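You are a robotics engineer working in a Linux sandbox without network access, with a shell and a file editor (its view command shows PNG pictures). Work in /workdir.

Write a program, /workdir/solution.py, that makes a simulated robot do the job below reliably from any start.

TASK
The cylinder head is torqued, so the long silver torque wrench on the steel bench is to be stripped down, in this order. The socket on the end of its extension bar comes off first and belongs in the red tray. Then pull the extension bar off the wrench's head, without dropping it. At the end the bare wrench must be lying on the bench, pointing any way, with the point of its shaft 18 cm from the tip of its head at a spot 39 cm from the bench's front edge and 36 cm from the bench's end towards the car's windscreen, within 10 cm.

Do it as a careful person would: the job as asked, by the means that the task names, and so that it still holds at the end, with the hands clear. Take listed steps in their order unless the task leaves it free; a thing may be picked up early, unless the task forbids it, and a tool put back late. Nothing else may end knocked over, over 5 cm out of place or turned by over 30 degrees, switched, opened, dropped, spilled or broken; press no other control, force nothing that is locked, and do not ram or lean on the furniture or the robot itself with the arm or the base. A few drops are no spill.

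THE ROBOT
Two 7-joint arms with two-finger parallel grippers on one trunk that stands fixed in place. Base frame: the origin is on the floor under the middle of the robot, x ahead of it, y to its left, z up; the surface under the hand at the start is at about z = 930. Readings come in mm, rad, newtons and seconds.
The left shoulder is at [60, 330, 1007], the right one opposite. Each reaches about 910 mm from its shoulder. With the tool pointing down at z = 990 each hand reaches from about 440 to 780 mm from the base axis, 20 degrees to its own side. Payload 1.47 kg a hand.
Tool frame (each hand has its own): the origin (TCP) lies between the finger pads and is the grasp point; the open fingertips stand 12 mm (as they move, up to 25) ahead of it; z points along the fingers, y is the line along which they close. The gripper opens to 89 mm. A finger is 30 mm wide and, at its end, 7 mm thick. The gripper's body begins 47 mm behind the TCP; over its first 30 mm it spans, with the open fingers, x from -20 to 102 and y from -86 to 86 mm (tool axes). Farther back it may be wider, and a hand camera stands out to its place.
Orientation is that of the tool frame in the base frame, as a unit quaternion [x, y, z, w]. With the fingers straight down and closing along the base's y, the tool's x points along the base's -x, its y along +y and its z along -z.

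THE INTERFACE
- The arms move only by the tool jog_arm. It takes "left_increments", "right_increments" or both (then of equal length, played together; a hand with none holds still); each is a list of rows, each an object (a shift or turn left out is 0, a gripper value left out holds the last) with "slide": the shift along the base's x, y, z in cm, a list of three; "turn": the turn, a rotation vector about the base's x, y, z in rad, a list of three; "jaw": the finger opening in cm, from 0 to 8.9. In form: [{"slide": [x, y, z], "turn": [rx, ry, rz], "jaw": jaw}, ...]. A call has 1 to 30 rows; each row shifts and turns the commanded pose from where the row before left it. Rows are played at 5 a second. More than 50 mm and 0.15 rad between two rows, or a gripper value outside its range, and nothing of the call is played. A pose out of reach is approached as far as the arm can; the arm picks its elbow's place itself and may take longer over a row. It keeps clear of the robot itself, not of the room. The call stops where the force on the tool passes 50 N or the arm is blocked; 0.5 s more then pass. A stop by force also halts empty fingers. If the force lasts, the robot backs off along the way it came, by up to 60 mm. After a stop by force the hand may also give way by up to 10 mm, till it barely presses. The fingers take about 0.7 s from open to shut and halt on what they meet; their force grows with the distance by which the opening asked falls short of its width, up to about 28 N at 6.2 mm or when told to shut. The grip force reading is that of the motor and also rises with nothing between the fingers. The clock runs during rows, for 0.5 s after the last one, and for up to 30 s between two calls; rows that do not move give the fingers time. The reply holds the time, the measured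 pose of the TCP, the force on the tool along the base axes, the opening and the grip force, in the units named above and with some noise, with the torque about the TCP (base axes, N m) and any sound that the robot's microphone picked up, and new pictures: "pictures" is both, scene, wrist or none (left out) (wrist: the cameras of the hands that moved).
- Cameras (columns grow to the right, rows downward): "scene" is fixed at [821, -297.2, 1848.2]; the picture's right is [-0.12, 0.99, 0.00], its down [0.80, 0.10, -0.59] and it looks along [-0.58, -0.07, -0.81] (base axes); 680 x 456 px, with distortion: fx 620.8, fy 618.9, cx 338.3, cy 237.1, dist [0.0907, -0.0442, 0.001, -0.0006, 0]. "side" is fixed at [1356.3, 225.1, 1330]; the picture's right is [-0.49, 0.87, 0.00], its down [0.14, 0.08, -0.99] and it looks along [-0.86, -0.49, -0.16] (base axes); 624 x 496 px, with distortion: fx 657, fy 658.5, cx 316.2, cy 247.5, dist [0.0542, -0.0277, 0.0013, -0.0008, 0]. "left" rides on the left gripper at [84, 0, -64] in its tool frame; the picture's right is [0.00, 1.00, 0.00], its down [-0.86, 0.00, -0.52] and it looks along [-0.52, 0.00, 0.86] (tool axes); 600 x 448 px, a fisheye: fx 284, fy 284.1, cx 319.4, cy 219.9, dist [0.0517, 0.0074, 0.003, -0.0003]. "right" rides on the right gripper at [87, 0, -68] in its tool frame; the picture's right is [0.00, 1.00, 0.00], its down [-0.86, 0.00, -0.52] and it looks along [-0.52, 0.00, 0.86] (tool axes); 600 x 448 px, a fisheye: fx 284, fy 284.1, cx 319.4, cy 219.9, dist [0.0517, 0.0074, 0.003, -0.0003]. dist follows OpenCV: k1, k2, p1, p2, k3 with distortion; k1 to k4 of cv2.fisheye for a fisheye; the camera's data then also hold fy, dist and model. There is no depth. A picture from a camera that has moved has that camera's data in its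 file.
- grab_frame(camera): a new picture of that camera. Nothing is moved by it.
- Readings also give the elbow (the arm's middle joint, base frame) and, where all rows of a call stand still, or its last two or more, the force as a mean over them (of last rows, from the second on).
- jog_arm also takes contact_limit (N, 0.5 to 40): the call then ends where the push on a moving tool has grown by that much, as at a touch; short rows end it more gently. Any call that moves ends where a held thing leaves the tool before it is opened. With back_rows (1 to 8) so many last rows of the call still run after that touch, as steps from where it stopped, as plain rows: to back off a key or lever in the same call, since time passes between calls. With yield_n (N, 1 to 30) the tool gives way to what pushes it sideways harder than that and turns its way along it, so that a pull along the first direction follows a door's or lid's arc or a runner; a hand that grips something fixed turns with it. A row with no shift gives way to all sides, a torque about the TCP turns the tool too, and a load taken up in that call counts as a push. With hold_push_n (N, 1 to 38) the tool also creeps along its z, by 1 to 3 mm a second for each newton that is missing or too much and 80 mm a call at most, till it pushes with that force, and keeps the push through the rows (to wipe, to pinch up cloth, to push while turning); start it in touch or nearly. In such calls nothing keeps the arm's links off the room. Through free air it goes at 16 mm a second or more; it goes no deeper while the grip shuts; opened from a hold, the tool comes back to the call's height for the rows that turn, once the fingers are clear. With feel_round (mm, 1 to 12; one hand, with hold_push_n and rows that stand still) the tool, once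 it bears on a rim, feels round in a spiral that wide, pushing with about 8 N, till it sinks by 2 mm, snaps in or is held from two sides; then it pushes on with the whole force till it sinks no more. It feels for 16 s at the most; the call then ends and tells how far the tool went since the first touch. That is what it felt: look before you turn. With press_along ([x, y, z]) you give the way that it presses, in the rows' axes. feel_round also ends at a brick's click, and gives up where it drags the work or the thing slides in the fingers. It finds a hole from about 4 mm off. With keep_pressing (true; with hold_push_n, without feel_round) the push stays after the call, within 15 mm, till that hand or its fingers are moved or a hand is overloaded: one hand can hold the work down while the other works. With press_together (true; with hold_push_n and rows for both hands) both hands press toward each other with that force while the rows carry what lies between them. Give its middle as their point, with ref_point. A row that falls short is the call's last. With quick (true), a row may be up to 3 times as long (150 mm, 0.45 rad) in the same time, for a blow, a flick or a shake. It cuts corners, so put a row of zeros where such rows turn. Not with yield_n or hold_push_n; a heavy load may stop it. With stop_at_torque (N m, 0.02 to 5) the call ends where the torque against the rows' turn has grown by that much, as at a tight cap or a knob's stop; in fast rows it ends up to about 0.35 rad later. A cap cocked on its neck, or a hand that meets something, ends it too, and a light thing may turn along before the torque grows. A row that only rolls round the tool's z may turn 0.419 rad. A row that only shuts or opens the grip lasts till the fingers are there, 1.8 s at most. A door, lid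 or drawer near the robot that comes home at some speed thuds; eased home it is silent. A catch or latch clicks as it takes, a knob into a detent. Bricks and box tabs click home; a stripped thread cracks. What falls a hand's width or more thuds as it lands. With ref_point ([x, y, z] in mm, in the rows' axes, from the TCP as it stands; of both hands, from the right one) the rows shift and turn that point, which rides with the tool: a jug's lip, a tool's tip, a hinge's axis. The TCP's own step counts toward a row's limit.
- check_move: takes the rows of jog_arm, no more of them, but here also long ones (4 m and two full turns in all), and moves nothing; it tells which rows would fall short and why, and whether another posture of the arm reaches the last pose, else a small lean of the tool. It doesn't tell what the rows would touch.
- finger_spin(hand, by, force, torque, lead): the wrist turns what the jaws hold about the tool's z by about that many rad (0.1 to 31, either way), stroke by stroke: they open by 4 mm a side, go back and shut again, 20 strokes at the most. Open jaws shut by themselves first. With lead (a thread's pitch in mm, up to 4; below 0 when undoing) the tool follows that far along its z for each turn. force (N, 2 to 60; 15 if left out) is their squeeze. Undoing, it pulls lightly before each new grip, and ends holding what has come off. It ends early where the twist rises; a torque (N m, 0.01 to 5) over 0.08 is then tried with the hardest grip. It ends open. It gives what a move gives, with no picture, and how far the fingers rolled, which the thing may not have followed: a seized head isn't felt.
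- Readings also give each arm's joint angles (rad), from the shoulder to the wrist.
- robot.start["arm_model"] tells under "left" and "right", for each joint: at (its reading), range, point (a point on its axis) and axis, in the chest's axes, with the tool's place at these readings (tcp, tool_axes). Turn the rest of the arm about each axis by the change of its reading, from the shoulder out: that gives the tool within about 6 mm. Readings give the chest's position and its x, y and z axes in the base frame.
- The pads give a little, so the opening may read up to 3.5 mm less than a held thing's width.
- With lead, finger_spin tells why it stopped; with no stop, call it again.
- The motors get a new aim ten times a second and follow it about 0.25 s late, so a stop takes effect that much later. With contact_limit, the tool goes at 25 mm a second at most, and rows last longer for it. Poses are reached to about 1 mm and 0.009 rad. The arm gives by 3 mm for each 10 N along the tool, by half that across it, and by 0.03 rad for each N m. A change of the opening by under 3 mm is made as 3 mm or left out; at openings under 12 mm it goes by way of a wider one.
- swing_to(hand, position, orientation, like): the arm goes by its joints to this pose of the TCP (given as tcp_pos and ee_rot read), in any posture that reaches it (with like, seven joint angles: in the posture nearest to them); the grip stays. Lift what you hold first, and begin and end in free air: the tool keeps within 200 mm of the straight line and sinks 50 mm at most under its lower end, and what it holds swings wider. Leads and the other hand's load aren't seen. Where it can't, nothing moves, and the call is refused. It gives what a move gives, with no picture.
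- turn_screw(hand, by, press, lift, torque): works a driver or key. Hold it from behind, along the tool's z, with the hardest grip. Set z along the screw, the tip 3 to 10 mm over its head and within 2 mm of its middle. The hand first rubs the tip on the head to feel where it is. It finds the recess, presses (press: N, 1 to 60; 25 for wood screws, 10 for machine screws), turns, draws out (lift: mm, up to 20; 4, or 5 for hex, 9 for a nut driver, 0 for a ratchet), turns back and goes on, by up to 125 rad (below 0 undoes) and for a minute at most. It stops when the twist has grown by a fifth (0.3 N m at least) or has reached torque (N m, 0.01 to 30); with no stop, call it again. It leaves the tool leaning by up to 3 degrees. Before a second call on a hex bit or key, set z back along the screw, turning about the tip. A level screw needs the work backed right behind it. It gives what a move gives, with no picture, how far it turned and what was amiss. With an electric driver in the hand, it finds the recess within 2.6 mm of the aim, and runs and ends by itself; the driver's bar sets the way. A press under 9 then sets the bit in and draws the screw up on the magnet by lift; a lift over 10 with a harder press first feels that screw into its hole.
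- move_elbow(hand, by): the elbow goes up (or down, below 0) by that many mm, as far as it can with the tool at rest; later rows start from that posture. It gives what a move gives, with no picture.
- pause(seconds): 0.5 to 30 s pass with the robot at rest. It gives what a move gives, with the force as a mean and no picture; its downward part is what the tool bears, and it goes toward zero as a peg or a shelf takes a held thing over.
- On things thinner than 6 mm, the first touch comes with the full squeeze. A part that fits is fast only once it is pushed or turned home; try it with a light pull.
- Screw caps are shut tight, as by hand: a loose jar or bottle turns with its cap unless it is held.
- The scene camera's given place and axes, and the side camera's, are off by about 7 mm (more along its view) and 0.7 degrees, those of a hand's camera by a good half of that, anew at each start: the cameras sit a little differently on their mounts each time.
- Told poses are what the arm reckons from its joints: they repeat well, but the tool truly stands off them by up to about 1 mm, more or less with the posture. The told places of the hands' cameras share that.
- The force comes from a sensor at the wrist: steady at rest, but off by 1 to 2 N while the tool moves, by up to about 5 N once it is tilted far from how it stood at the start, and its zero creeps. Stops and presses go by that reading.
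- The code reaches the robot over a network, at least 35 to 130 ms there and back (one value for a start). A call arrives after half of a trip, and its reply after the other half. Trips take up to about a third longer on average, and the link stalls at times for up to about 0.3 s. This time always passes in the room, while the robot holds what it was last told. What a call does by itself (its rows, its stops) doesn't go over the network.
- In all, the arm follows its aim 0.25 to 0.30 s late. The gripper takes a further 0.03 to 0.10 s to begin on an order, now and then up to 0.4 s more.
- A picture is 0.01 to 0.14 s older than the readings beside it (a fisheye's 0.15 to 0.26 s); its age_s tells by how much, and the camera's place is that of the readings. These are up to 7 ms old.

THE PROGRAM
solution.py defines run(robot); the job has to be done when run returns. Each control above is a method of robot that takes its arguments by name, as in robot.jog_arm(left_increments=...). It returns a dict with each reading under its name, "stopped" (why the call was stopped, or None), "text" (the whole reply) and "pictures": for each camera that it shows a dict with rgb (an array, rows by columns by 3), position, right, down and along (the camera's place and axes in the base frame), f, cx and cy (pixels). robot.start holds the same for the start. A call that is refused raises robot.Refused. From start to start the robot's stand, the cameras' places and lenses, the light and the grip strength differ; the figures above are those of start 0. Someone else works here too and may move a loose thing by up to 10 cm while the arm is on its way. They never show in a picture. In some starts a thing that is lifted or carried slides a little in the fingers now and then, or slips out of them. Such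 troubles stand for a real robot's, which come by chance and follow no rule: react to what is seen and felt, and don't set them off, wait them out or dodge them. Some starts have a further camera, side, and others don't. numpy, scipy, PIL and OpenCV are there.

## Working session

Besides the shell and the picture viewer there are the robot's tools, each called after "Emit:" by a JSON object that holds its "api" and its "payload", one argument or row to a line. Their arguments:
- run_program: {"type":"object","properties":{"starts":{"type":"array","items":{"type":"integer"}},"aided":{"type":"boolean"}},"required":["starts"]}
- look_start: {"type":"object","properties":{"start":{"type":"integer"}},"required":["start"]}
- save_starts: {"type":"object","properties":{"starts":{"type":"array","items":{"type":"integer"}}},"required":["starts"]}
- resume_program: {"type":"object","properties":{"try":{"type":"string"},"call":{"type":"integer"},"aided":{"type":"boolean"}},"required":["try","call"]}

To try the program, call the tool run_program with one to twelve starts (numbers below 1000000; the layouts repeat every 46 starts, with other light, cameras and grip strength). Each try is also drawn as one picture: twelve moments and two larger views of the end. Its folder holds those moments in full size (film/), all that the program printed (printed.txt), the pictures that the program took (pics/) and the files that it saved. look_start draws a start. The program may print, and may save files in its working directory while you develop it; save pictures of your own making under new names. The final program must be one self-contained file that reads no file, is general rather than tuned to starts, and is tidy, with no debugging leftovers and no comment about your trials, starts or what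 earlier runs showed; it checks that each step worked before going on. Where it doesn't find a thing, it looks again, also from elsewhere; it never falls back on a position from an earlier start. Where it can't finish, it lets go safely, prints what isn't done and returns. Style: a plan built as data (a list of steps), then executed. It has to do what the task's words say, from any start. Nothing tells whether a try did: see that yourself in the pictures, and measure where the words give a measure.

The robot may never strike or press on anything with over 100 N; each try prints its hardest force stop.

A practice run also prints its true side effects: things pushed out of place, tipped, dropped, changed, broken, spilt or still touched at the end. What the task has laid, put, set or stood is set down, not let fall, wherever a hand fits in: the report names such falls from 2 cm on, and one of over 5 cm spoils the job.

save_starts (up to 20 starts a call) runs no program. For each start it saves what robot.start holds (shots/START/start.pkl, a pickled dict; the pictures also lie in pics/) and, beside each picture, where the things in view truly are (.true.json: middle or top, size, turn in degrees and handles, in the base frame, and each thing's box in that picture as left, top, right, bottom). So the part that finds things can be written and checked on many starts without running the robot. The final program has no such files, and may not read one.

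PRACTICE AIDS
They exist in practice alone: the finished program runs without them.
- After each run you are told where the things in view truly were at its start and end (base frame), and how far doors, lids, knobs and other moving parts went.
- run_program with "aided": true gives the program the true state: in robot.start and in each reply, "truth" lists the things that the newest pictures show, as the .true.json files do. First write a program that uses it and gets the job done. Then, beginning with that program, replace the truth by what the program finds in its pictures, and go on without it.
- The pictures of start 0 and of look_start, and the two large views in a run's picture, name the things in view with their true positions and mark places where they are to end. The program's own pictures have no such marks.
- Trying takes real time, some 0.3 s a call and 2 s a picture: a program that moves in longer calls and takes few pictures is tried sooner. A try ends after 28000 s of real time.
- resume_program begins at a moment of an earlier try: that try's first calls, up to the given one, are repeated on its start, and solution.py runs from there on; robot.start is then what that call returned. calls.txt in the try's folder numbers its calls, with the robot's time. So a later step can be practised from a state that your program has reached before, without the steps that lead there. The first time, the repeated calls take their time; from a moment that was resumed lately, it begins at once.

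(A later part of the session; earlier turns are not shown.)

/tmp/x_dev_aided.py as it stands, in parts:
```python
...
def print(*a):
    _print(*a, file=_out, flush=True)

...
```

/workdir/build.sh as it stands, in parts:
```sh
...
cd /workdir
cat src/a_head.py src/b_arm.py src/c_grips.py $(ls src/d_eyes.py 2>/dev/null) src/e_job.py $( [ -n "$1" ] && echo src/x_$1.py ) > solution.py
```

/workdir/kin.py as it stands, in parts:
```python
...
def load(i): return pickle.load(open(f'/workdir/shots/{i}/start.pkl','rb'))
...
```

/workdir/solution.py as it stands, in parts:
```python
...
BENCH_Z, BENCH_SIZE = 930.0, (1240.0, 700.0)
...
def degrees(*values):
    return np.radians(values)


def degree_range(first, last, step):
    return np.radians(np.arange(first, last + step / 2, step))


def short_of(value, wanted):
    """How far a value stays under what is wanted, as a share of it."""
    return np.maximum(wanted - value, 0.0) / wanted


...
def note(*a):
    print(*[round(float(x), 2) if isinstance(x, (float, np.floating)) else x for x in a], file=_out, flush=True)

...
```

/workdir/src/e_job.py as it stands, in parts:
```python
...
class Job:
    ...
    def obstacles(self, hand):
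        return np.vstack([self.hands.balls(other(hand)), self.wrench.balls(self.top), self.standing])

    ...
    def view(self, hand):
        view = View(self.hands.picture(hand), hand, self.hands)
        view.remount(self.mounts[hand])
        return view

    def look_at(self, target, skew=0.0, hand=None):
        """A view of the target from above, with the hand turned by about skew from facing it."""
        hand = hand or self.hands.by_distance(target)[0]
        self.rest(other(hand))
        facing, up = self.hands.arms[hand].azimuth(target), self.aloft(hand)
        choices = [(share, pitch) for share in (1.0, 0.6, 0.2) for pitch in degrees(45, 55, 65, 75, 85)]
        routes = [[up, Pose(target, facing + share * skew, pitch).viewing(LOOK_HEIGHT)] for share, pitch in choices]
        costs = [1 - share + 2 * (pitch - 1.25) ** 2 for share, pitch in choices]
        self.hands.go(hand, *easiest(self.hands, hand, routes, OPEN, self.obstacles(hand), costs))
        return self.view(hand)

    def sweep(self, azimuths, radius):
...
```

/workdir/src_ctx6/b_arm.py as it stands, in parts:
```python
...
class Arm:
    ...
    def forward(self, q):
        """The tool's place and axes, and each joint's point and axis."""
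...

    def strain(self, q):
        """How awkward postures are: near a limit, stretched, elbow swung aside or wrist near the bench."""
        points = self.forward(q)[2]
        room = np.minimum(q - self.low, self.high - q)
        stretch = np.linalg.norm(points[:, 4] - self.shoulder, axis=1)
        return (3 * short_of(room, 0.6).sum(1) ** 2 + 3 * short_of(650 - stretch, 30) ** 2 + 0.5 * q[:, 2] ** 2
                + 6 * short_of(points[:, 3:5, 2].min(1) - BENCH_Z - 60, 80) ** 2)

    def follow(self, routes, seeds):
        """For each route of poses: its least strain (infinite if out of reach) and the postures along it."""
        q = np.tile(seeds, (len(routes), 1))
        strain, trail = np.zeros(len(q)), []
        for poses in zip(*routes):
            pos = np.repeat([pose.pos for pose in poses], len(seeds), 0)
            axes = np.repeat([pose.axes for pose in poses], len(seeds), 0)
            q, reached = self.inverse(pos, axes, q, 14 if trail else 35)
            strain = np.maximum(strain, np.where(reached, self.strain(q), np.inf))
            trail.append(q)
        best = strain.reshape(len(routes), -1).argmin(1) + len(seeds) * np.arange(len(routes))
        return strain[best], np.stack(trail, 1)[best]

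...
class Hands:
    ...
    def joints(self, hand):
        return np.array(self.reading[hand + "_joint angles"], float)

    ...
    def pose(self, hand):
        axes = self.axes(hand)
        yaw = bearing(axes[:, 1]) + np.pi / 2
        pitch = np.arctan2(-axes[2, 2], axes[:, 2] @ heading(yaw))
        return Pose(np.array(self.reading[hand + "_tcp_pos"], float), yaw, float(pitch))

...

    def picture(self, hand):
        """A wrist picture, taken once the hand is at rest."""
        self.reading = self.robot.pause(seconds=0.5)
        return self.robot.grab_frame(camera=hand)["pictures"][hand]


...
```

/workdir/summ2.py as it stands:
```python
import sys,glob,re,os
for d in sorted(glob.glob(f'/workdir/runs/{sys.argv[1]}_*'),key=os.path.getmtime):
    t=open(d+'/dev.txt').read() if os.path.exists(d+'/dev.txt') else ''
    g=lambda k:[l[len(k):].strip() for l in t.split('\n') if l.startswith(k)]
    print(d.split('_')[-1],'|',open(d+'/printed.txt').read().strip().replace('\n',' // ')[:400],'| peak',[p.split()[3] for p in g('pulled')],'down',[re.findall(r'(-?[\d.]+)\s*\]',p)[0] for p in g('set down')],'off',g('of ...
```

View /workdir/runs/026_start0/film.png

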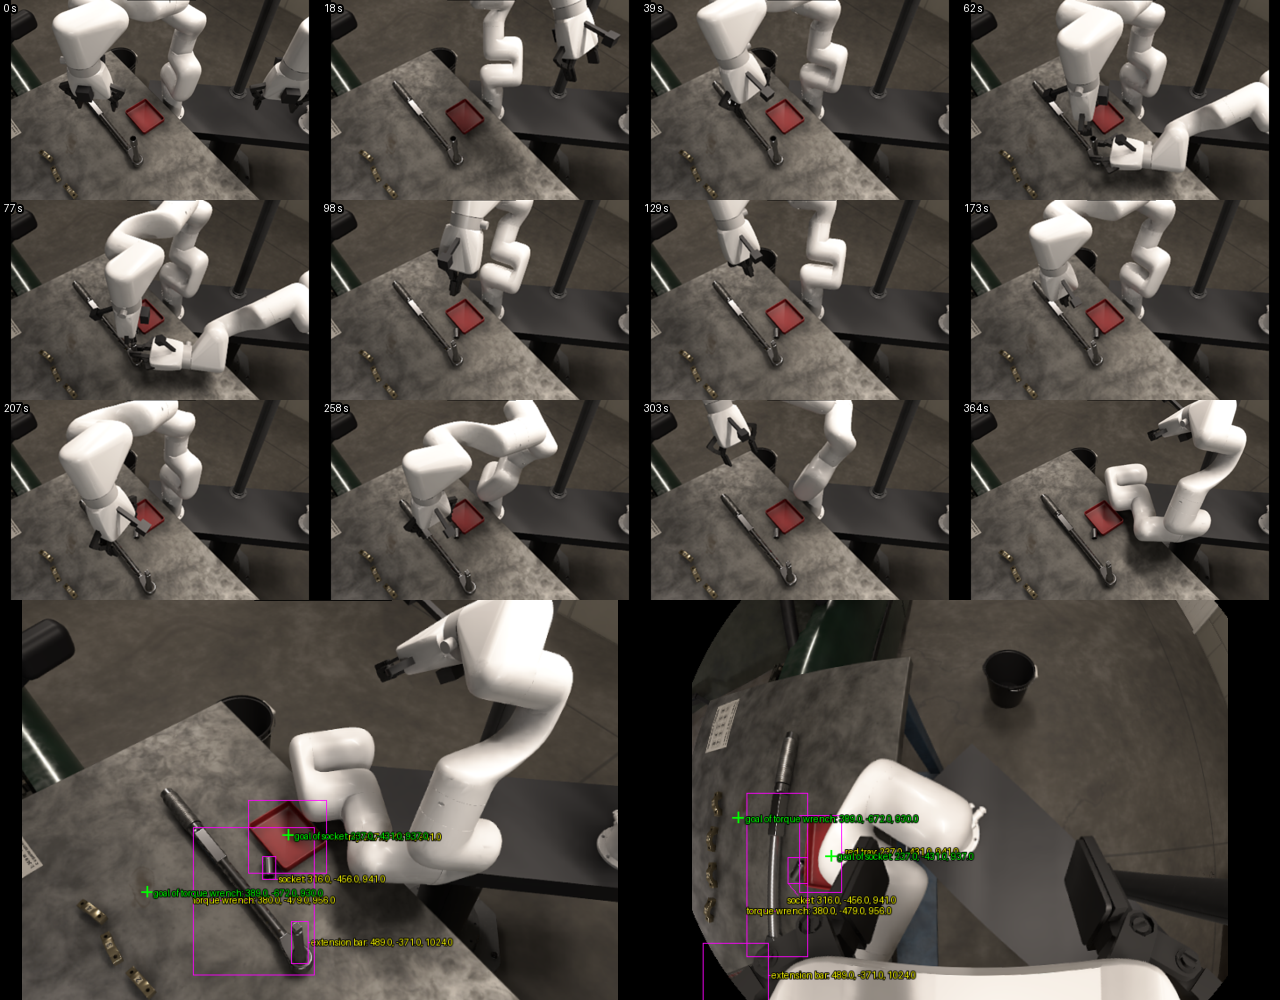

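```bash
cd /workdir && cat > t_elbow.py <<'E'
import pickle,glob,sys,numpy as np
np.set_printoptions(precision=2,suppress=True,linewidth=200)
def swing(r,h):
    s=np.array([60,330 if h=='left' else -330,1007.]); e=np.array(r[h+'_elbow'])-s; t=np.array(r[h+'_tcp_pos'])-s
    d=t[:2]/np.linalg.norm(t[:2]); return int(d[0]*e[1]-d[1]*e[0])
for d in sys.argv[1:]:
    rs=[pickle.load(open(f,'rb')) for f in sorted(glob.glob(f'runs/{d}/log*.pkl'))]
    print(d)
    for h in ('left','right'):
        print('  ',h,'q3',' '.join(f"{r['reading'][h+'_joint angles'][2]:.1f}" for r in rs))
        print('  ',h,'aside',' '.join(f"{swing(r['reading'],h)}" for r in rs))
        print('  ',h,'elbz',' '.join(f"{r['reading'][h+'_elbow'][2]-1007:.0f}" for r in rs))
E
python3 t_elbow.py 026_start0 026_start3 026_start5 026_start4 022_start3 022_start4 022_start8
```

```text
026_start0
   left q3 0.0 0.0 0.2 0.2 -0.2 -0.2 -0.0 -0.0 -0.0 0.3 0.3 0.0 0.0 0.2 0.2 -0.2 -0.2 -0.1 -0.1 -0.1 -0.1 -0.1 -0.1 -0.1 -0.1 -0.1 -0.1 -0.1 -0.1 -0.1 -0.1 -0.1 -0.1 -0.1 -0.1 -0.1 -0.1 -0.1 -0.1 -0.1 -0.1 -0.1 -0.1 -0.1 -0.1 -0.1 -0.1 -0.1 -0.1
   left aside -16 -16 -95 -95 73 73 20 20 20 63 63 -8 -8 -85 -85 82 83 25 25 25 25 25 25 25 25 25 25 25 25 25 25 25 25 25 25 25 25 25 25 25 25 25 25 25 25 25 25 25 25
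   left elbz 258 258 250 250 254 254 257 257 257 214 214 256 257 253 253 252 252 257 257 257 257 257 257 257 257 257 257 257 257 257 257 257 257 257 257 257 257 257 257 257 257 257 257 257 257 257 257 257 257
   right q3 0.1 0.1 -0.1 -0.1 0.3 0.3 -0.1 0.7 -0.2 0.3 0.3 0.1 0.1 -0.1 -0.1 0.3 0.3 0.0 0.6 -0.5 0.0 0.0 0.8 -0.0 -0.0 0.2 1.1 0.4 0.2 0.5 -0.1 0.0 0.2 0.7 0.9 0.9 0.4 0.5 1.0 0.2 0.1 0.3 0.0 0.1 0.3 0.7 0.7 -0.3 -0.6
   right aside 32 32 -47 -47 120 120 -33 78 -17 15 15 35 35 -47 -47 120 120 3 150 -109 53 28 138 2 0 83 170 -4 168 243 8 201 221 204 -16 147 234 197 115 249 191 70 247 243 173 137 209 189 -175
   right elbz 257 257 255 255 246 246 225 285 295 297 297 257 257 255 255 247 247 209 247 263 153 225 263 296 285 245 236 294 189 156 279 155 166 142 293 258 183 107 260 154 100 287 156 134 114 184 132 185 192
026_start3
   left q3 0.0 0.0 0.2 0.2 -0.2 -0.2 -0.1 -0.1 -0.1 0.3 0.3 0.0 0.0 0.2 0.2 -0.2 -0.2 -0.1 -0.1 -0.1 -0.1 -0.1 -0.1 -0.1 -0.1 -0.1 -0.8 -0.8 -0.0 -0.0 -0.0 -0.0 -0.0 -0.0 -0.0 -0.0 -0.0
   left aside -5 -5 -83 -83 84 84 27 27 27 60 60 -7 -7 -85 -85 82 82 25 25 25 25 25 25 25 25 25 -83 -83 16 16 16 16 16 16 16 16 16
   left elbz 258 258 252 252 252 252 257 257 257 215 215 258 258 252 252 252 252 257 257 257 257 257 257 257 257 257 203 203 258 258 258 258 258 258 258 258 258
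   right q3 -0.1 -0.1 -0.2 -0.2 0.2 0.2 -0.1 0.4 -0.5 0.0 0.0 0.1 0.1 -0.1 -0.1 0.3 0.3 -0.0 0.5 -0.4 0.0 -0.1 0.0 0.2 0.7 0.4 1.0 1.0 0.2 0.7 0.2 0.3 0.3 0.4 0.8 0.3 0.0
   right aside -23 -23 -102 -102 64 64 -98 35 -47 1 1 35 35 -42 -42 121 121 -7 14 -11 107 -49 167 142 239 40 6 6 128 230 25 151 51 64 178 -23 204
   right elbz 257 257 250 250 254 254 221 293 292 298 298 256 256 256 256 245 245 277 296 296 155 221 155 213 153 294 294 294 216 146 296 220 280 283 238 280 155
026_start5
   left q3 0.1 0.1 0.3 0.3 -0.1 -0.1 0.5 0.3 0.6 0.4 0.4 0.1 0.1 0.3 0.3 -0.1 -0.1 0.3 0.2 0.5 0.0 0.6 0.3 0.7 0.0 0.3 -0.1 0.5 0.5 0.5 0.8 0.0 0.0 0.0 0.3 -0.1 0.5 -0.1 -0.1 0.1 -0.2 0.1 0.0 0.0 0.6 0.2 0.5 0.0
   left aside -32 -32 -111 -111 57 57 -11 22 1 57 56 -35 -35 -115 -115 54 54 -16 26 -2 -12 -14 22 2 -12 -58 22 -6 18 37 13 -12 -12 -12 -56 22 -6 4 4 -2 10 -13 -12 -13 -10 33 2 -12
   left elbz 257 257 248 248 255 255 296 284 283 255 255 256 256 247 247 255 255 297 272 271 258 296 285 284 258 284 273 271 275 276 274 257 257 257 285 274 271 270 270 296 267 267 258 258 295 275 290 258
   right q3 -0.1 -0.1 -0.2 -0.2 0.1 0.1 -0.1 -0.1 -0.1 -0.1 -0.1 0.0 0.0 -0.2 -0.2 0.2 0.2 -0.0 -0.0 -0.0 0.2 -0.0 -0.0 -0.0 -0.0 -0.0 -0.0 -0.0 -0.0 -0.0 -0.0 0.2 -0.2 0.2 -0.0 -0.0 -0.0 0.2 0.2 -0.0 -0.0 -0.0 0.2 0.4 -0.0 -0.0 -0.0 0.2
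   right aside -26 -26 -105 -105 60 60 -40 -40 -40 -9 -9 9 9 -71 -71 92 92 -12 -12 -12 50 -13 -13 -13 -13 -16 -15 -15 -15 -15 -15 46 23 116 -14 -14 -14 -57 -57 -15 -15 -15 3 -36 -15 -15 -15 45
   right elbz 258 258 249 249 254 254 257 257 257 293 293 258 258 253 253 250 250 258 258 258 281 258 258 258 255 257 257 257 257 257 257 282 252 227 258 258 258 247 247 257 257 257 296 253 258 258 258 281
026_start4
   left q3 -0.0 -0.0 0.2 0.2 -0.2 -0.2 -0.1 -0.7 0.2 -0.0 -0.0 0.0 0.0 0.2 0.2 -0.2 -0.2 -0.1 -0.7 0.1 -0.1 -0.2 -0.1 -0.2 -0.7 -0.1 -0.5 -0.5 -0.3 -0.7 0.0 -0.3 -0.1 -0.2 -0.8 -0.3 -0.1
   left aside 7 7 -68 -68 97 97 29 146 -17 5 5 -8 -8 -85 -85 81 81 53 52 -6 60 11 93 122 219 32 46 46 98 219 9 25 5 15 -11 -27 121
   left elbz 257 257 254 254 250 250 264 255 289 295 295 259 259 252 252 252 252 254 293 297 208 276 206 201 199 290 293 293 256 196 292 296 297 297 274 276 202
   right q3 -0.1 -0.1 -0.3 -0.3 0.1 0.1 -0.2 -0.2 -0.2 0.3 0.3 0.1 0.1 -0.1 -0.1 0.3 0.3 0.0 0.0 0.0 0.0 0.0 0.0 0.0 0.0 0.0 0.1 0.1 0.0 0.0 0.0 0.0 0.0 0.0 0.0 0.0 0.0
   right aside -60 -60 -136 -136 27 27 -79 -79 -79 -45 -45 37 37 -46 -46 123 123 16 16 16 16 16 16 16 16 15 0 0 14 14 14 14 14 14 14 14 14
   right elbz 255 255 243 243 258 258 252 252 252 200 200 256 256 256 256 246 246 258 258 258 258 258 258 258 258 258 214 214 258 258 258 258 258 258 258 258 258
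022_start3
   left q3 0.0 0.0 0.2 0.2 -0.2 -0.2 -0.1 -0.1 -0.1 0.3 0.3 -0.3 -0.0 -0.0 -0.0 -0.0 0.0 0.0 -0.0 -0.0 -0.0 0.0 0.0 -0.0 -0.0 -0.0 -0.0 -0.0 -0.0 -0.0 -0.0 -0.0
   left aside -5 -5 -83 -83 84 84 28 28 28 61 61 30 16 16 16 16 -1 -1 16 16 16 0 0 16 16 16 16 16 16 16 16 16
   left elbz 258 258 252 252 252 252 257 257 257 215 215 291 257 257 257 257 219 218 258 258 258 219 219 258 258 258 258 258 257 257 257 257
   right q3 -0.1 -0.1 -0.2 -0.2 0.2 0.2 -0.1 0.4 -0.5 0.0 0.0 -0.0 -0.0 -0.1 0.3 -0.4 -0.3 -0.3 -0.1 0.5 -0.5 -0.2 -0.2 -0.1 0.3 -0.5 -0.2 0.0 -0.1 0.4 -0.0 0.0
   right aside -24 -24 -103 -103 64 64 -99 35 -47 1 1 -14 -138 -171 21 -34 1 1 -92 41 -47 2 2 -95 24 -54 -39 2 -15 1 -14 156
   right elbz 256 256 250 250 255 255 219 294 292 298 298 202 156 154 295 295 294 294 221 293 292 293 293 220 296 291 282 284 290 276 277 156
022_start4
   left q3 -0.0 -0.0 0.2 0.2 -0.2 -0.2 -0.1 -0.7 0.2 -0.1 -0.1 -0.0 -0.7 0.3 0.1 0.1 0.4 -0.0 -0.1 -0.7 0.2 -0.2 -0.2 -0.1 -0.7 0.3 -0.0 -0.0 -0.1 -0.6 -0.0 -0.1
   left aside 8 8 -72 -72 97 97 29 144 -18 5 5 14 125 -28 -10 -10 -96 34 48 168 -9 14 14 37 173 -32 2 1 5 -1 -13 54
   left elbz 258 258 253 253 250 250 264 256 289 294 294 264 264 288 294 294 266 208 262 243 289 296 296 263 241 289 297 297 298 285 285 207
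   right q3 -0.2 -0.2 -0.3 -0.3 0.1 0.1 -0.2 -0.2 -0.2 0.3 0.3 0.0 0.0 0.0 -0.2 -0.2 -0.8 0.0 0.0 0.0 0.0 0.1 0.1 0.0 0.0 0.0 0.0 0.0 0.0 0.0 0.0 0.0
   right aside -63 -63 -139 -139 28 28 -78 -78 -78 -47 -47 13 13 13 -22 -22 -103 14 14 14 14 0 0 13 13 13 13 13 13 13 13 13
   right elbz 255 255 242 242 256 256 253 253 253 200 200 258 258 258 171 171 275 257 257 257 257 215 215 257 257 257 257 257 257 257 257 257
022_start8
   left q3 0.0 0.0 0.2 0.2 -0.2 -0.2 0.4 0.1 0.4 0.3 0.3 0.3 -0.0 0.5 0.2 0.5 0.4 0.4 0.6 0.5 0.5 -0.0 -0.0 0.5 0.2 0.7 -0.0 -0.0 0.4 0.1 0.4 -0.0
   left aside -7 -7 -85 -85 82 82 -9 17 -3 50 50 -21 16 -8 19 -1 42 42 -10 32 8 15 15 4 22 2 16 16 -4 30 2 16
   left elbz 258 258 252 252 252 252 296 284 283 254 254 297 258 296 284 285 262 262 295 269 268 258 258 291 282 282 258 258 295 271 287 258
   right q3 0.0 0.0 -0.2 -0.2 0.2 0.2 -0.0 -0.0 -0.0 0.0 0.0 -0.3 0.3 0.0 0.0 0.0 0.2 0.2 0.0 0.0 0.0 0.4 0.4 0.0 0.0 0.0 0.4 0.4 0.0 0.0 0.0 0.2
   right aside 4 3 -76 -76 87 87 -17 -17 -17 -15 -15 -24 169 13 13 13 -62 -62 12 12 12 4 -39 12 12 12 4 -42 13 13 13 99
   right elbz 259 259 253 253 251 251 258 258 258 290 290 292 212 257 257 257 254 254 257 257 257 295 257 258 258 258 295 245 257 257 257 230
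```

```bash
cd /workdir && python3 - <<'E'
p='src/b_arm.py'; s=open(p).read()
s=s.replace('''    def picture(self, hand):''','''    def raise_elbow(self, hand):
        """As the hand turns to and fro, the elbow creeps aside and down towards the bench."""
        note('elbow', hand, self.reading["clock"], self.reading[hand + "_elbow"], self.joints(hand))
        self.reading = self.robot.move_elbow(hand=hand, by=150)
        note('   ->', hand, self.reading["clock"], self.reading[hand + "_elbow"], self.joints(hand), self.reading["text"][:160].replace("\\n", " / "))

    def picture(self, hand):''')
open(p,'w').write(s)
p='src/e_job.py'; s=open(p).read()
s=s.replace('''self.obstacles(hand), costs))
        return self.view(hand)''','''self.obstacles(hand), costs))
        self.hands.raise_elbow(hand)
        return self.view(hand)''')
open(p,'w').write(s)
E
./build.sh dev && python3 -c "import ast;compile(open('solution.py').read(),'s','exec')" && echo ok
```

```text
ok
```

Emit:
{"api": "run_program", "payload": {
  "starts": [0,1,2],
  "aided": true
}}

```text
start 0: the program ran to its end; ended at 274 s after 153 calls; force stops 0; side effects: none; picture: runs/027_start0/film.png
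truly, at the start (base frame, mm): extension bar middle [425.0, -426.0, 1024.0], turned -135.0 degrees; socket middle [425.0, -427.0, 1091.0], turned -135.0 degrees; red tray middle [230.0, -428.0, 941.0], turned -135.0 degrees; torque wrench middle [315.0, -534.0, 956.0], turned -135.0 degrees; steel bench middle top [389.0, -672.0, 930.0], turned -135.0 degrees; cam bearing cap middle [551.0, -629.0, 941.0], turned -126.0 degrees; cam bearing cap middle [499.0, -696.0, 941.0], turned -139.0 degrees; cam bearing cap middle [617.0, -575.0, 941.0], turned -149.0 degrees; cam bearing cap middle [436.0, -754.0, 941.0], turned -118.0 degrees; torque wrench grip middle [145.0, -704.0, 947.0], turned to 360.0 degrees (shut 0.0, open 2448.0)
truly, at the end (base frame, mm): extension bar middle [366.0, -308.0, 992.0], turned -116.0 degrees; socket middle [230.0, -427.0, 953.0], turned -136.0 degrees; red tray middle [230.0, -428.0, 941.0], turned -135.0 degrees; torque wrench middle [416.0, -671.0, 956.0], turned -135.0 degrees; steel bench middle top [389.0, -672.0, 930.0], turned -135.0 degrees
truly, parts that move: torque wrench grip turns from 0 (shut) to 2448 (open) degrees: 360 at the start, 360 to 360 on the way, 360 at the end
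Done.

start 1: the program ran to its end; ended at 266 s after 152 calls; force stops 0; side effects: none; picture: runs/027_start1/film.png
truly, at the start (base frame, mm): extension bar middle [355.0, 495.0, 1024.0], turned -45.0 degrees; socket middle [356.0, 496.0, 1091.0], turned -45.0 degrees; red tray middle [357.0, 302.0, 941.0], turned -46.0 degrees; torque wrench middle [463.0, 386.0, 956.0], turned -45.0 degrees; steel bench middle top [601.0, 460.0, 930.0], turned -45.0 degrees
truly, at the end (base frame, mm): extension bar middle [235.0, 556.0, 992.0], turned -22.0 degrees; socket middle [358.0, 301.0, 953.0], turned -46.0 degrees; red tray middle [357.0, 302.0, 941.0], turned -46.0 degrees; torque wrench middle [595.0, 476.0, 956.0], turned -45.0 degrees; steel bench middle top [601.0, 460.0, 930.0], turned -45.0 degrees
truly, parts that move: torque wrench grip turns from 0 (shut) to 2448 (open) degrees: 360 at the start, 360 to 360 on the way, 360 at the end
Done.

start 2: the program ran to its end; ended at 282 s after 163 calls; force stops 0; side effects: none; picture: runs/027_start2/film.png
truly, at the start (base frame, mm): extension bar middle [601.0, 49.0, 1024.0], turned -90.0 degrees; socket middle [602.0, 49.0, 1091.0], turned -90.0 degrees; red tray middle [465.0, -90.0, 941.0], turned -90.0 degrees; torque wrench middle [600.0, -105.0, 956.0], turned -90.0 degrees; steel bench middle top [750.0, -150.0, 930.0], turned -90.0 degrees; torque wrench grip middle [600.0, -346.0, 947.0], turned to 360.0 degrees (shut 0.0, open 2448.0)
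truly, at the end (base frame, mm): extension bar middle [544.0, 170.0, 992.0], turned -82.0 degrees; socket middle [464.0, -89.0, 953.0], turned -91.0 degrees; red tray middle [465.0, -90.0, 941.0], turned -90.0 degrees; torque wrench middle [737.0, -150.0, 956.0], turned -102.0 degrees; steel bench middle top [750.0, -150.0, 930.0], turned -90.0 degrees
truly, parts that move: torque wrench grip turns from 0 (shut) to 2448 (open) degrees: 360 at the start, 360 to 360 on the way, 360 at the end
Done.
```

```bash
cd /workdir && for s in 0 1 2; do echo == $s; grep "^elbow\|^   ->" runs/027_start$s/dev.txt | cut -c1-230; done; python3 t_elbow.py 027_start0 027_start1 027_start2 | grep -v q3; python3 summ2.py 027
```

```text
== 0
elbow right 29.8 [-107.9, -229.9, 1230.9] [-0.55 -0.9  -0.05  2.02 -0.07  1.75  0.09]
   -> right 30.7 [-107.9, -229.9, 1230.9] [-0.55 -0.9  -0.05  2.02 -0.07  1.75  0.09] clock: 30.7 / left_tcp_pos: [379.6, 412.6, 1310.2] / left_ee_rot: [0.951, 0.122, 0.281, -0.035] / left_force: [0.5, 0.0, 1.2] / left_ft_torque: 
elbow right 34.9 [34.0, -249.1, 1292.0] [-0.87 -0.41  0.66  1.6   0.    1.79  1.24]
   -> right 35.9 [30.0, -269.1, 1296.9] [-0.69 -0.36  0.56  1.6  -0.07  1.79  1.3 ] clock: 35.9 / left_tcp_pos: [379.6, 412.6, 1310.2] / left_ee_rot: [0.951, 0.122, 0.281, -0.035] / left_force: [0.3, -0.2, 0.9] / left_ft_torque: [
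elbow right 42.1 [14.0, -344.0, 1301.0] [-0.12 -0.31 -0.36  1.6   0.15  1.8  -1.4 ]
   -> right 43.0 [14.1, -343.0, 1300.9] [-0.12 -0.31 -0.36  1.6   0.15  1.8  -1.4 ] clock: 43.0 / left_tcp_pos: [379.6, 412.6, 1310.2] / left_ee_rot: [0.951, 0.122, 0.281, -0.035] / left_force: [0.4, 0.1, 0.9] / left_ft_torque: [-
elbow right 110.5 [-193.1, -314.9, 1162.1] [-0.06 -1.2  -0.01  2.03 -0.14  2.08  0.37]
   -> right 112.9 [118.1, -574.9, 1167.0] [ 1.8  -1.18  0.01  1.89 -0.34  2.59  2.06] clock: 112.9 / left_tcp_pos: [379.3, 411.9, 1310.3] / left_ee_rot: [0.951, 0.118, 0.283, -0.035] / left_force: [0.3, -0.1, 0.8] / left_ft_torque
elbow right 115.8 [102.9, -568.0, 1179.9] [ 1.78 -1.12  0.16  2.01 -0.51  2.71  2.09]
   -> right 116.8 [138.9, -554.0, 1186.0] [ 1.94 -1.1   0.13  1.98 -0.44  2.77  2.29] clock: 116.8 / left_tcp_pos: [379.3, 411.8, 1310.2] / left_ee_rot: [0.951, 0.118, 0.283, -0.035] / left_force: [0.3, -0.1, 0.7] / left_ft_torque
elbow right 120.4 [216.0, -495.0, 1199.1] [ 2.18 -1.   -0.68  1.44 -1.14  2.59  2.33]
   -> right 122.2 [50.0, -403.0, 1295.1] [ 1.01 -0.37 -0.61  1.57 -0.5   1.94  1.75] clock: 122.2 / left_tcp_pos: [379.2, 411.8, 1310.3] / left_ee_rot: [0.951, 0.118, 0.283, -0.035] / left_force: [0.3, 0.2, 0.7] / left_ft_torque: 
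elbow right 128.4 [55.9, -602.0, 1128.9] [ 1.45 -1.3  -0.58  1.56 -0.78  2.14 -0.48]
   -> right 130.1 [-32.9, -418.9, 1275.0] [ 0.46 -0.55 -0.82  1.64  0.02  1.76 -1.26] clock: 130.1 / left_tcp_pos: [379.4, 411.9, 1310.2] / left_ee_rot: [0.951, 0.118, 0.283, -0.035] / left_force: [0.5, 0.0, 1.0] / left_ft_torque:
elbow right 196.1 [-144.9, -335.0, 1223.0] [-0.02 -0.93 -0.2   2.   -0.3   1.83  0.41]
   -> right 197.1 [-135.9, -296.1, 1227.9] [-0.21 -0.91 -0.15  2.   -0.22  1.79  0.3 ] clock: 197.1 / left_tcp_pos: [379.3, 411.8, 1310.2] / left_ee_rot: [0.952, 0.12, 0.281, -0.035] / left_force: [0.2, -0.1, 1.1] / left_ft_torque
elbow right 200.7 [27.1, -282.9, 1298.9] [-0.48 -0.33  0.52  1.58 -0.1   1.83  1.47]
   -> right 201.6 [25.9, -282.8, 1299.0] [-0.48 -0.33  0.52  1.58 -0.1   1.83  1.47] clock: 201.6 / left_tcp_pos: [379.8, 411.6, 1309.9] / left_ee_rot: [0.952, 0.12, 0.28, -0.035] / left_force: [0.1, 0.0, 1.0] / left_ft_torque: [-
elbow right 207.8 [-1.0, -367.1, 1296.0] [ 0.11 -0.36 -0.61  1.58  0.06  1.82 -1.42]
   -> right 209.0 [19.1, -335.0, 1302.0] [-0.3  -0.29 -0.34  1.58  0.17  1.84 -1.54] clock: 209.0 / left_tcp_pos: [379.7, 411.6, 1309.9] / left_ee_rot: [0.952, 0.12, 0.281, -0.035] / left_force: [0.1, -0.2, 0.9] / left_ft_torque: 
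elbow right 215.0 [-4.0, -277.0, 1293.0] [-0.72 -0.46 -0.05  1.79 -0.02  1.55  0.02]
   -> right 215.8 [-4.0, -277.0, 1293.0] [-0.72 -0.46 -0.05  1.79 -0.02  1.55  0.02] clock: 215.8 / left_tcp_pos: [379.8, 411.6, 1309.9] / left_ee_rot: [0.952, 0.12, 0.28, -0.034] / left_force: [0.0, -0.2, 1.0] / left_ft_torque: [
elbow right 246.3 [20.0, -276.0, 1297.0] [-0.88 -0.41  0.07  1.75  0.03  1.53 -0.03]
   -> right 247.1 [20.0, -276.0, 1297.0] [-0.88 -0.4   0.07  1.75  0.03  1.53 -0.03] clock: 247.1 / left_tcp_pos: [379.7, 411.5, 1309.9] / left_ee_rot: [0.952, 0.12, 0.28, -0.034] / left_force: [0.1, -0.1, 0.6] / left_ft_torque: [
elbow right 251.0 [174.1, -368.1, 1279.2] [-0.6   0.26  0.69  1.01 -0.45  1.94  1.59]
   -> right 251.9 [172.8, -367.9, 1280.1] [-0.61  0.26  0.69  1.02 -0.45  1.94  1.59] clock: 251.9 / left_tcp_pos: [379.8, 411.5, 1309.9] / left_ee_rot: [0.952, 0.12, 0.28, -0.034] / left_force: [0.0, -0.3, 1.2] / left_ft_torque: 
elbow right 258.1 [128.0, -422.0, 1282.1] [-1.09  0.22  0.36  1.03  0.19  1.87 -1.45]
   -> right 258.9 [128.0, -422.0, 1282.1] [-1.09  0.22  0.36  1.03  0.19  1.87 -1.44] clock: 258.9 / left_tcp_pos: [379.8, 411.5, 1309.9] / left_ee_rot: [0.952, 0.12, 0.28, -0.034] / left_force: [0.2, -0.1, 1.3] / left_ft_torque: 
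elbow right 264.9 [24.9, -78.8, 1163.0] [-1.43 -1.19  0.02  2.01  0.27  2.15 -0.74]
   -> right 267.0 [308.0, -294.0, 1167.9] [-3.   -1.18 -0.01  1.87  0.31  2.63 -2.23] clock: 267.0 / left_tcp_pos: [379.7, 411.4, 1310.0] / left_ee_rot: [0.951, 0.12, 0.281, -0.035] / left_force: [0.3, 0.0, 0.9] / left_ft_torque: 
== 1
elbow left 29.1 [-75.9, 337.8, 1270.9] [ 0.03 -0.65 -0.08  1.92 -0.07  1.62  0.07]
   -> left 30.0 [-77.0, 337.8, 1271.0] [ 0.03 -0.65 -0.08  1.92 -0.07  1.62  0.07] clock: 30.0 / left_tcp_pos: [361.1, 367.1, 1229.6] / left_ee_rot: [0.99, 0.06, 0.128, -0.008] / left_force: [0.3, -0.1, 0.4] / left_ft_torque: [0.0
elbow left 33.5 [-66.9, 408.0, 1264.9] [ 0.33 -0.65 -0.67  1.69 -0.18  1.83 -1.04]
   -> left 34.8 [-36.0, 336.0, 1289.0] [-0.18 -0.48 -0.45  1.7   0.05  1.81 -1.3 ] clock: 34.8 / left_tcp_pos: [307.7, 533.4, 1230.4] / left_ee_rot: [0.928, -0.35, 0.122, 0.045] / left_force: [0.5, -0.3, 0.0] / left_ft_torque: [0.
elbow left 41.2 [17.8, 232.9, 1285.0] [-0.92 -0.51  0.5   1.71 -0.01  1.8   1.26]
   -> left 42.4 [7.9, 256.8, 1291.0] [-0.72 -0.46  0.39  1.71 -0.09  1.81  1.34] clock: 42.4 / left_tcp_pos: [364.1, 430.9, 1229.8] / left_ee_rot: [0.645, 0.753, 0.087, -0.098] / left_force: [-0.5, 0.5, -0.3] / left_ft_torque: [-0
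elbow left 109.0 [-151.9, 330.2, 1216.0] [ 0.01 -0.97  0.02  2.04  0.04  1.81 -0.06]
   -> left 110.0 [-150.7, 330.2, 1217.0] [ 0.01 -0.97  0.02  2.04  0.04  1.81 -0.06] clock: 110.0 / left_tcp_pos: [247.9, 312.4, 1230.0] / left_ee_rot: [0.99, -0.046, 0.129, 0.008] / left_force: [0.1, -0.1, 0.0] / left_ft_torque: 
elbow left 113.0 [-75.0, 320.1, 1272.0] [-0.08 -0.65 -0.02  1.92 -0.02  1.61  0.02]
   -> left 113.9 [-75.0, 320.1, 1272.0] [-0.08 -0.65 -0.02  1.91 -0.02  1.61  0.02] clock: 113.9 / left_tcp_pos: [363.0, 368.8, 1230.3] / left_ee_rot: [0.989, 0.063, 0.13, -0.008] / left_force: [0.0, -0.2, -0.2] / left_ft_torque: 
elbow left 117.4 [-63.0, 385.2, 1272.0] [ 0.19 -0.6  -0.64  1.7  -0.12  1.82 -1.13]
   -> left 118.8 [-32.9, 331.1, 1289.9] [-0.23 -0.47 -0.44  1.7   0.06  1.81 -1.33] clock: 118.8 / left_tcp_pos: [302.1, 540.7, 1229.9] / left_ee_rot: [0.929, -0.345, 0.123, 0.044] / left_force: [0.7, -0.4, -0.3] / left_ft_torque:
elbow left 125.3 [20.8, 229.2, 1283.9] [-0.95 -0.52  0.53  1.7   0.    1.81  1.26]
   -> left 126.3 [10.0, 252.1, 1290.2] [-0.77 -0.47  0.43  1.7  -0.07  1.82  1.33] clock: 126.3 / left_tcp_pos: [364.7, 425.1, 1229.9] / left_ee_rot: [0.643, 0.754, 0.085, -0.098] / left_force: [-0.4, 0.5, 0.1] / left_ft_torque: [
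elbow left 194.1 [-69.2, 284.1, 1270.9] [-0.31 -0.65  0.09  1.91  0.09  1.62 -0.09]
   -> left 195.0 [-69.2, 284.1, 1270.9] [-0.31 -0.65  0.09  1.92  0.09  1.62 -0.09] clock: 195.0 / left_tcp_pos: [362.6, 369.5, 1230.3] / left_ee_rot: [0.989, 0.065, 0.131, -0.006] / left_force: [0.0, 0.2, 0.2] / left_ft_torque: [
elbow left 198.7 [-20.8, 341.9, 1292.8] [-0.11 -0.43 -0.41  1.65 -0.09  1.86 -1.23]
   -> left 199.6 [-21.0, 341.0, 1293.0] [-0.12 -0.43 -0.4   1.65 -0.09  1.86 -1.23] clock: 199.6 / left_tcp_pos: [312.0, 531.9, 1230.1] / left_ee_rot: [0.936, -0.348, 0.04, 0.014] / left_force: [0.2, 0.1, 0.3] / left_ft_torque: [0
elbow left 205.8 [11.0, 252.8, 1290.0] [-0.73 -0.46  0.5   1.67 -0.05  1.86  1.44]
   -> left 206.9 [5.0, 280.0, 1294.9] [-0.5  -0.41  0.36  1.66 -0.13  1.87  1.53] clock: 206.9 / left_tcp_pos: [372.5, 385.3, 1230.1] / left_ee_rot: [0.642, 0.756, 0.083, -0.102] / left_force: [-0.7, 0.0, -0.1] / left_ft_torque: [
elbow left 212.6 [46.2, 325.8, 1304.0] [-0.25 -0.23  0.01  1.59  0.01  1.51 -0.01]
   -> left 213.5 [45.0, 325.9, 1304.0] [-0.25 -0.23  0.01  1.6   0.01  1.51 -0.01] clock: 213.5 / left_tcp_pos: [489.9, 431.7, 1229.8] / left_ee_rot: [0.985, 0.115, 0.129, -0.012] / left_force: [0.0, 0.0, 0.3] / left_ft_torque: [0
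elbow left 242.4 [55.0, 332.1, 1304.9] [-0.19 -0.19 -0.06  1.56 -0.01  1.51  0.01]
   -> left 243.3 [55.0, 332.1, 1304.9] [-0.19 -0.19 -0.06  1.56 -0.01  1.51  0.01] clock: 243.3 / left_tcp_pos: [497.0, 445.7, 1231.7] / left_ee_rot: [0.983, 0.128, 0.13, -0.015] / left_force: [0.1, 0.2, -0.1] / left_ft_torque: [-
elbow left 246.9 [120.9, 388.2, 1291.9] [-0.42  0.12 -0.56  1.16  0.34  1.88 -1.56]
   -> left 247.9 [120.9, 388.2, 1291.9] [-0.42  0.12 -0.56  1.17  0.34  1.87 -1.56] clock: 247.9 / left_tcp_pos: [398.5, 653.8, 1229.8] / left_ee_rot: [0.934, -0.331, 0.124, 0.041] / left_force: [0.5, -0.4, -0.3] / left_ft_torque:
elbow left 254.1 [141.9, 343.9, 1293.0] [-0.17  0.1   0.01  1.17 -0.27  1.86  1.52]
   -> left 255.0 [141.9, 343.9, 1293.0] [-0.17  0.1   0.01  1.17 -0.27  1.86  1.52] clock: 255.0 / left_tcp_pos: [505.4, 475.8, 1230.3] / left_ee_rot: [0.63, 0.765, 0.086, -0.099] / left_force: [-0.6, 0.0, 0.0] / left_ft_torque: [
elbow left 261.3 [-143.9, 393.0, 1214.9] [ 0.29 -0.98 -0.04  2.04 -0.09  1.82  0.13]
   -> left 262.2 [-143.0, 393.1, 1216.0] [ 0.29 -0.97 -0.05  2.03 -0.09  1.82  0.13] clock: 262.2 / left_tcp_pos: [247.0, 312.7, 1230.1] / left_ee_rot: [0.991, -0.045, 0.128, 0.005] / left_force: [0.1, -0.5, -0.1] / left_ft_torque
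== 2
elbow left 31.8 [79.0, 305.0, 1303.0] [ 0.3  -0.08  0.36  1.52  0.04  1.26 -0.02]
   -> left 32.7 [79.0, 305.0, 1303.0] [ 0.3  -0.08  0.36  1.52  0.03  1.26 -0.02] clock: 32.7 / left_tcp_pos: [474.6, -7.3, 1230.2] / left_ee_rot: [0.92, -0.328, 0.205, 0.07] / left_force: [-0.1, 0.2, 0.1] / left_ft_torque: [-0.03
elbow left 36.1 [147.1, 313.9, 1291.1] [ 0.11  0.13  0.11  1.25  0.35  1.52 -0.97]
   -> left 37.0 [147.1, 313.9, 1291.1] [ 0.11  0.13  0.11  1.25  0.35  1.52 -0.97] clock: 37.0 / left_tcp_pos: [569.5, 132.1, 1230.0] / left_ee_rot: [0.801, -0.557, 0.18, 0.125] / left_force: [0.0, 0.3, -0.2] / left_ft_torque: [-0
elbow left 42.6 [133.9, 276.2, 1290.1] [ 0.42  0.14  0.38  1.23 -0.42  1.54  1.  ]
   -> left 43.6 [133.9, 276.2, 1290.1] [ 0.42  0.14  0.38  1.23 -0.42  1.54  1.  ] clock: 43.6 / left_tcp_pos: [515.8, 25.7, 1229.8] / left_ee_rot: [0.969, 0.123, 0.214, -0.025] / left_force: [-0.4, -0.7, 0.6] / left_ft_torque: [0
elbow right 112.7 [-131.2, -250.0, 1220.7] [-0.31 -0.93  0.32  2.06  0.5   1.59 -0.49]
   -> right 114.0 [-128.2, -332.1, 1237.9] [ 0.06 -0.85  0.2   2.08  0.28  1.48 -0.27] clock: 114.0 / left_tcp_pos: [380.8, 410.1, 1309.7] / left_ee_rot: [0.951, 0.121, 0.282, -0.035] / left_force: [-0.3, -1.1, 0.8] / left_ft_torq
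elbow left 121.3 [78.1, 302.9, 1303.0] [ 0.21 -0.08  0.44  1.52  0.05  1.26 -0.04]
   -> left 122.3 [78.1, 302.9, 1303.0] [ 0.21 -0.08  0.44  1.52  0.05  1.26 -0.04] clock: 122.3 / left_tcp_pos: [475.5, -6.2, 1230.5] / left_ee_rot: [0.919, -0.329, 0.204, 0.072] / left_force: [-0.3, -0.3, 0.1] / left_ft_torque: [
elbow left 126.3 [141.9, 317.9, 1293.0] [ 0.02  0.1   0.18  1.27  0.35  1.52 -0.97]
   -> left 127.2 [141.9, 317.9, 1293.0] [ 0.02  0.11  0.18  1.27  0.35  1.52 -0.97] clock: 127.2 / left_tcp_pos: [566.2, 143.6, 1230.8] / left_ee_rot: [0.804, -0.553, 0.179, 0.124] / left_force: [-0.2, 0.5, -0.3] / left_ft_torque:
elbow left 132.1 [129.2, 281.2, 1291.9] [ 0.31  0.12  0.51  1.26 -0.43  1.55  1.02]
   -> left 133.0 [129.2, 281.2, 1291.9] [ 0.31  0.12  0.51  1.26 -0.43  1.55  1.02] clock: 133.0 / left_tcp_pos: [505.0, 24.6, 1229.8] / left_ee_rot: [0.969, 0.122, 0.213, -0.026] / left_force: [-0.4, -1.0, 0.6] / left_ft_torque: 
elbow left 197.0 [77.1, 300.0, 1302.9] [ 0.04 -0.09  0.6   1.52  0.07  1.26 -0.04]
   -> left 197.9 [77.1, 300.0, 1302.9] [ 0.04 -0.09  0.6   1.52  0.07  1.25 -0.04] clock: 197.9 / left_tcp_pos: [477.0, -6.7, 1230.4] / left_ee_rot: [0.92, -0.326, 0.205, 0.073] / left_force: [-0.5, -0.1, 0.1] / left_ft_torque: [0
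elbow left 202.0 [180.0, 318.0, 1279.1] [-0.08  0.25  0.43  1.03  0.1   1.71 -0.86]
   -> left 203.0 [181.1, 318.0, 1279.0] [-0.08  0.25  0.43  1.03  0.1   1.71 -0.86] clock: 203.0 / left_tcp_pos: [565.7, 151.9, 1230.1] / left_ee_rot: [0.816, -0.564, 0.107, 0.074] / left_force: [-0.2, 0.1, -0.1] / left_ft_torque:
elbow left 208.6 [163.0, 266.0, 1278.9] [ 0.35  0.26  0.5   1.03 -0.35  1.75  0.99]
   -> left 209.5 [163.0, 266.0, 1278.9] [ 0.35  0.26  0.5   1.03 -0.35  1.75  0.99] clock: 209.5 / left_tcp_pos: [497.3, 21.9, 1229.9] / left_ee_rot: [0.984, 0.126, 0.128, -0.016] / left_force: [-0.5, -0.6, 0.2] / left_ft_torque: 
elbow right 218.6 [96.0, -318.2, 1302.1] [ 0.04 -0.05  0.19  1.5   0.02  1.26 -0.01]
   -> right 219.6 [96.0, -318.2, 1302.1] [ 0.04 -0.05  0.19  1.5   0.02  1.26 -0.01] clock: 219.6 / left_tcp_pos: [380.6, 411.2, 1309.9] / left_ee_rot: [0.951, 0.12, 0.282, -0.036] / left_force: [-0.6, -1.2, 0.6] / left_ft_torque:
elbow left 257.3 [105.1, 299.0, 1300.0] [ 0.18  0.01  0.44  1.53 -0.01  0.99  0.  ]
   -> left 258.2 [105.1, 299.0, 1300.0] [ 0.18  0.01  0.44  1.53 -0.01  0.99  0.  ] clock: 258.2 / left_tcp_pos: [547.9, -16.8, 1230.1] / left_ee_rot: [0.908, -0.291, 0.287, 0.091] / left_force: [-0.4, -0.2, 0.0] / left_ft_torque:
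elbow left 262.0 [187.9, 304.9, 1274.9] [ 0.06  0.28  0.33  1.09  0.04  1.37 -0.31]
   -> left 263.0 [187.1, 305.0, 1275.2] [ 0.06  0.28  0.33  1.09  0.04  1.37 -0.31] clock: 263.0 / left_tcp_pos: [633.9, 109.2, 1230.1] / left_ee_rot: [0.921, -0.324, 0.204, 0.073] / left_force: [-0.5, -0.1, 0.1] / left_ft_torque:
elbow left 267.0 [175.0, 274.9, 1276.1] [ 0.31  0.27  0.33  1.1  -0.27  1.38  0.42]
   -> left 267.9 [175.0, 274.9, 1276.1] [ 0.31  0.27  0.33  1.1  -0.27  1.38  0.42] clock: 267.9 / left_tcp_pos: [598.9, 35.0, 1229.9] / left_ee_rot: [0.971, -0.094, 0.218, 0.02] / left_force: [-0.5, -0.5, 0.5] / left_ft_torque: [
elbow right 276.4 [-38.0, -335.2, 1288.1] [ 0.17 -0.51  0.23  1.81  0.15  1.57 -0.13]
   -> right 277.4 [-38.0, -335.2, 1288.1] [ 0.17 -0.5   0.23  1.81  0.15  1.57 -0.13] clock: 277.4 / left_tcp_pos: [379.9, 412.1, 1309.6] / left_ee_rot: [0.952, 0.117, 0.282, -0.036] / left_force: [-0.6, -0.9, 0.6] / left_ft_torqu
027_start0
   left aside -17 -17 -95 -95 73 73 18 18 18 63 63 26 16 16 16 16 -1 -1 16 15 15 15 15 15 15 15 15
   left elbz 257 257 250 250 253 253 258 258 258 214 214 291 257 257 257 257 217 217 258 258 258 258 258 258 258 258 258
   right aside 31 31 -46 -46 121 121 -30 57 -30 9 9 22 -184 -121 -73 -123 2 2 -99 48 -25 -8 34 10 -9 -29 156
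   right elbz 257 257 256 256 245 245 224 290 294 297 297 200 160 179 288 268 293 293 221 292 295 286 282 290 273 275 161
027_start1
   left aside 4 4 -74 -74 94 95 24 65 -53 -17 -17 -124 -19 7 61 -59 -14 -14 -28 59 -40 0 0 3 0 -12 44
   left elbz 258 258 253 253 250 250 264 282 284 294 294 252 210 265 283 283 296 296 264 286 288 297 298 298 285 286 209
   right aside 14 14 -66 -66 98 98 -5 -5 -5 -45 -45 -53 -15 -15 -15 -15 0 0 -16 -16 -16 -15 -15 -15 -16 -16 -16
   right elbz 257 257 254 254 250 250 257 257 257 201 201 286 257 257 257 257 215 215 258 258 258 258 258 258 258 258 258
027_start2
   left aside 1 1 -78 -78 89 89 -7 16 -3 47 47 -19 15 -9 16 -1 35 35 -12 28 7 16 16 0 22 6 17
   left elbz 258 258 253 253 252 252 296 284 283 256 256 297 258 296 286 285 258 258 296 272 272 258 258 293 268 269 257
   right aside -37 -37 -114 -114 51 51 -54 -54 -54 -15 -15 -27 94 -15 -15 -15 -60 -60 -15 -15 -15 2 -29 -14 -14 -14 45
   right elbz 256 256 247 247 257 257 255 255 255 290 290 291 231 257 257 257 255 255 258 258 258 295 260 258 258 258 281
start1 | Done. | peak ['0', '0'] down ['0.4', '-0.2'] off ['14.64'] short 0
start2 | Done. | peak ['0', '0'] down ['-1.1', '0.4'] off ['15.75'] short 0
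start0 | Done. | peak ['0', '0'] down ['0.2', '-0.1'] off ['17.3'] short 0
```

```bash
cd /workdir && python3 - <<'E'
p='src/b_arm.py'; s=open(p).read()
old=s[s.index('    def strain(self, q):'):s.index('    def follow(self')]
new='''    def strain(self, q):
        """How awkward postures are: near a limit, stretched, elbow aside, wrist over the shoulder or near the bench."""
        points = self.forward(q)[2]
        room, wrist = np.minimum(q - self.low, self.high - q), points[:, 4] - self.shoulder
        return (3 * short_of(room, 0.6).sum(1) ** 2 + 3 * short_of(650 - np.linalg.norm(wrist, axis=1), 30) ** 2
                + 0.5 * q[:, 2] ** 2 + 4 * short_of(np.linalg.norm(wrist[:, :2], axis=1), 150) ** 2
                + 6 * short_of(points[:, 3:5, 2].min(1) - BENCH_Z - 60, 80) ** 2)

'''
s=s.replace(old,new); s=s.replace(''', self.reading["text"][:160].replace("\\n", " / "))''',''', self.arms[hand].forward(self.joints(hand)[None])[2][0, 4] - self.arms[hand].shoulder, np.degrees(self.pose(hand).pitch))''')
open(p,'w').write(s)
p='src/e_job.py'; s=open(p).read()
s=s.replace('for pitch in degrees(45, 55, 65, 75, 85)]','for pitch in degree_range(45, 105, 10)]')
open(p,'w').write(s)
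E
cat > faults.txt <<'E'
{3:("socket slip",0.4,1),9:("socket slip",0.5,1),6:("lay socket",70,-30,75),4:("lay socket",50,-30,75),7:("lay socket",50,30,75),5:("lay socket",50,-30,60)}
E
./build.sh fault && python3 -c "import ast;compile(open('solution.py').read(),'s','exec')" && echo ok
```

```text
ok
```

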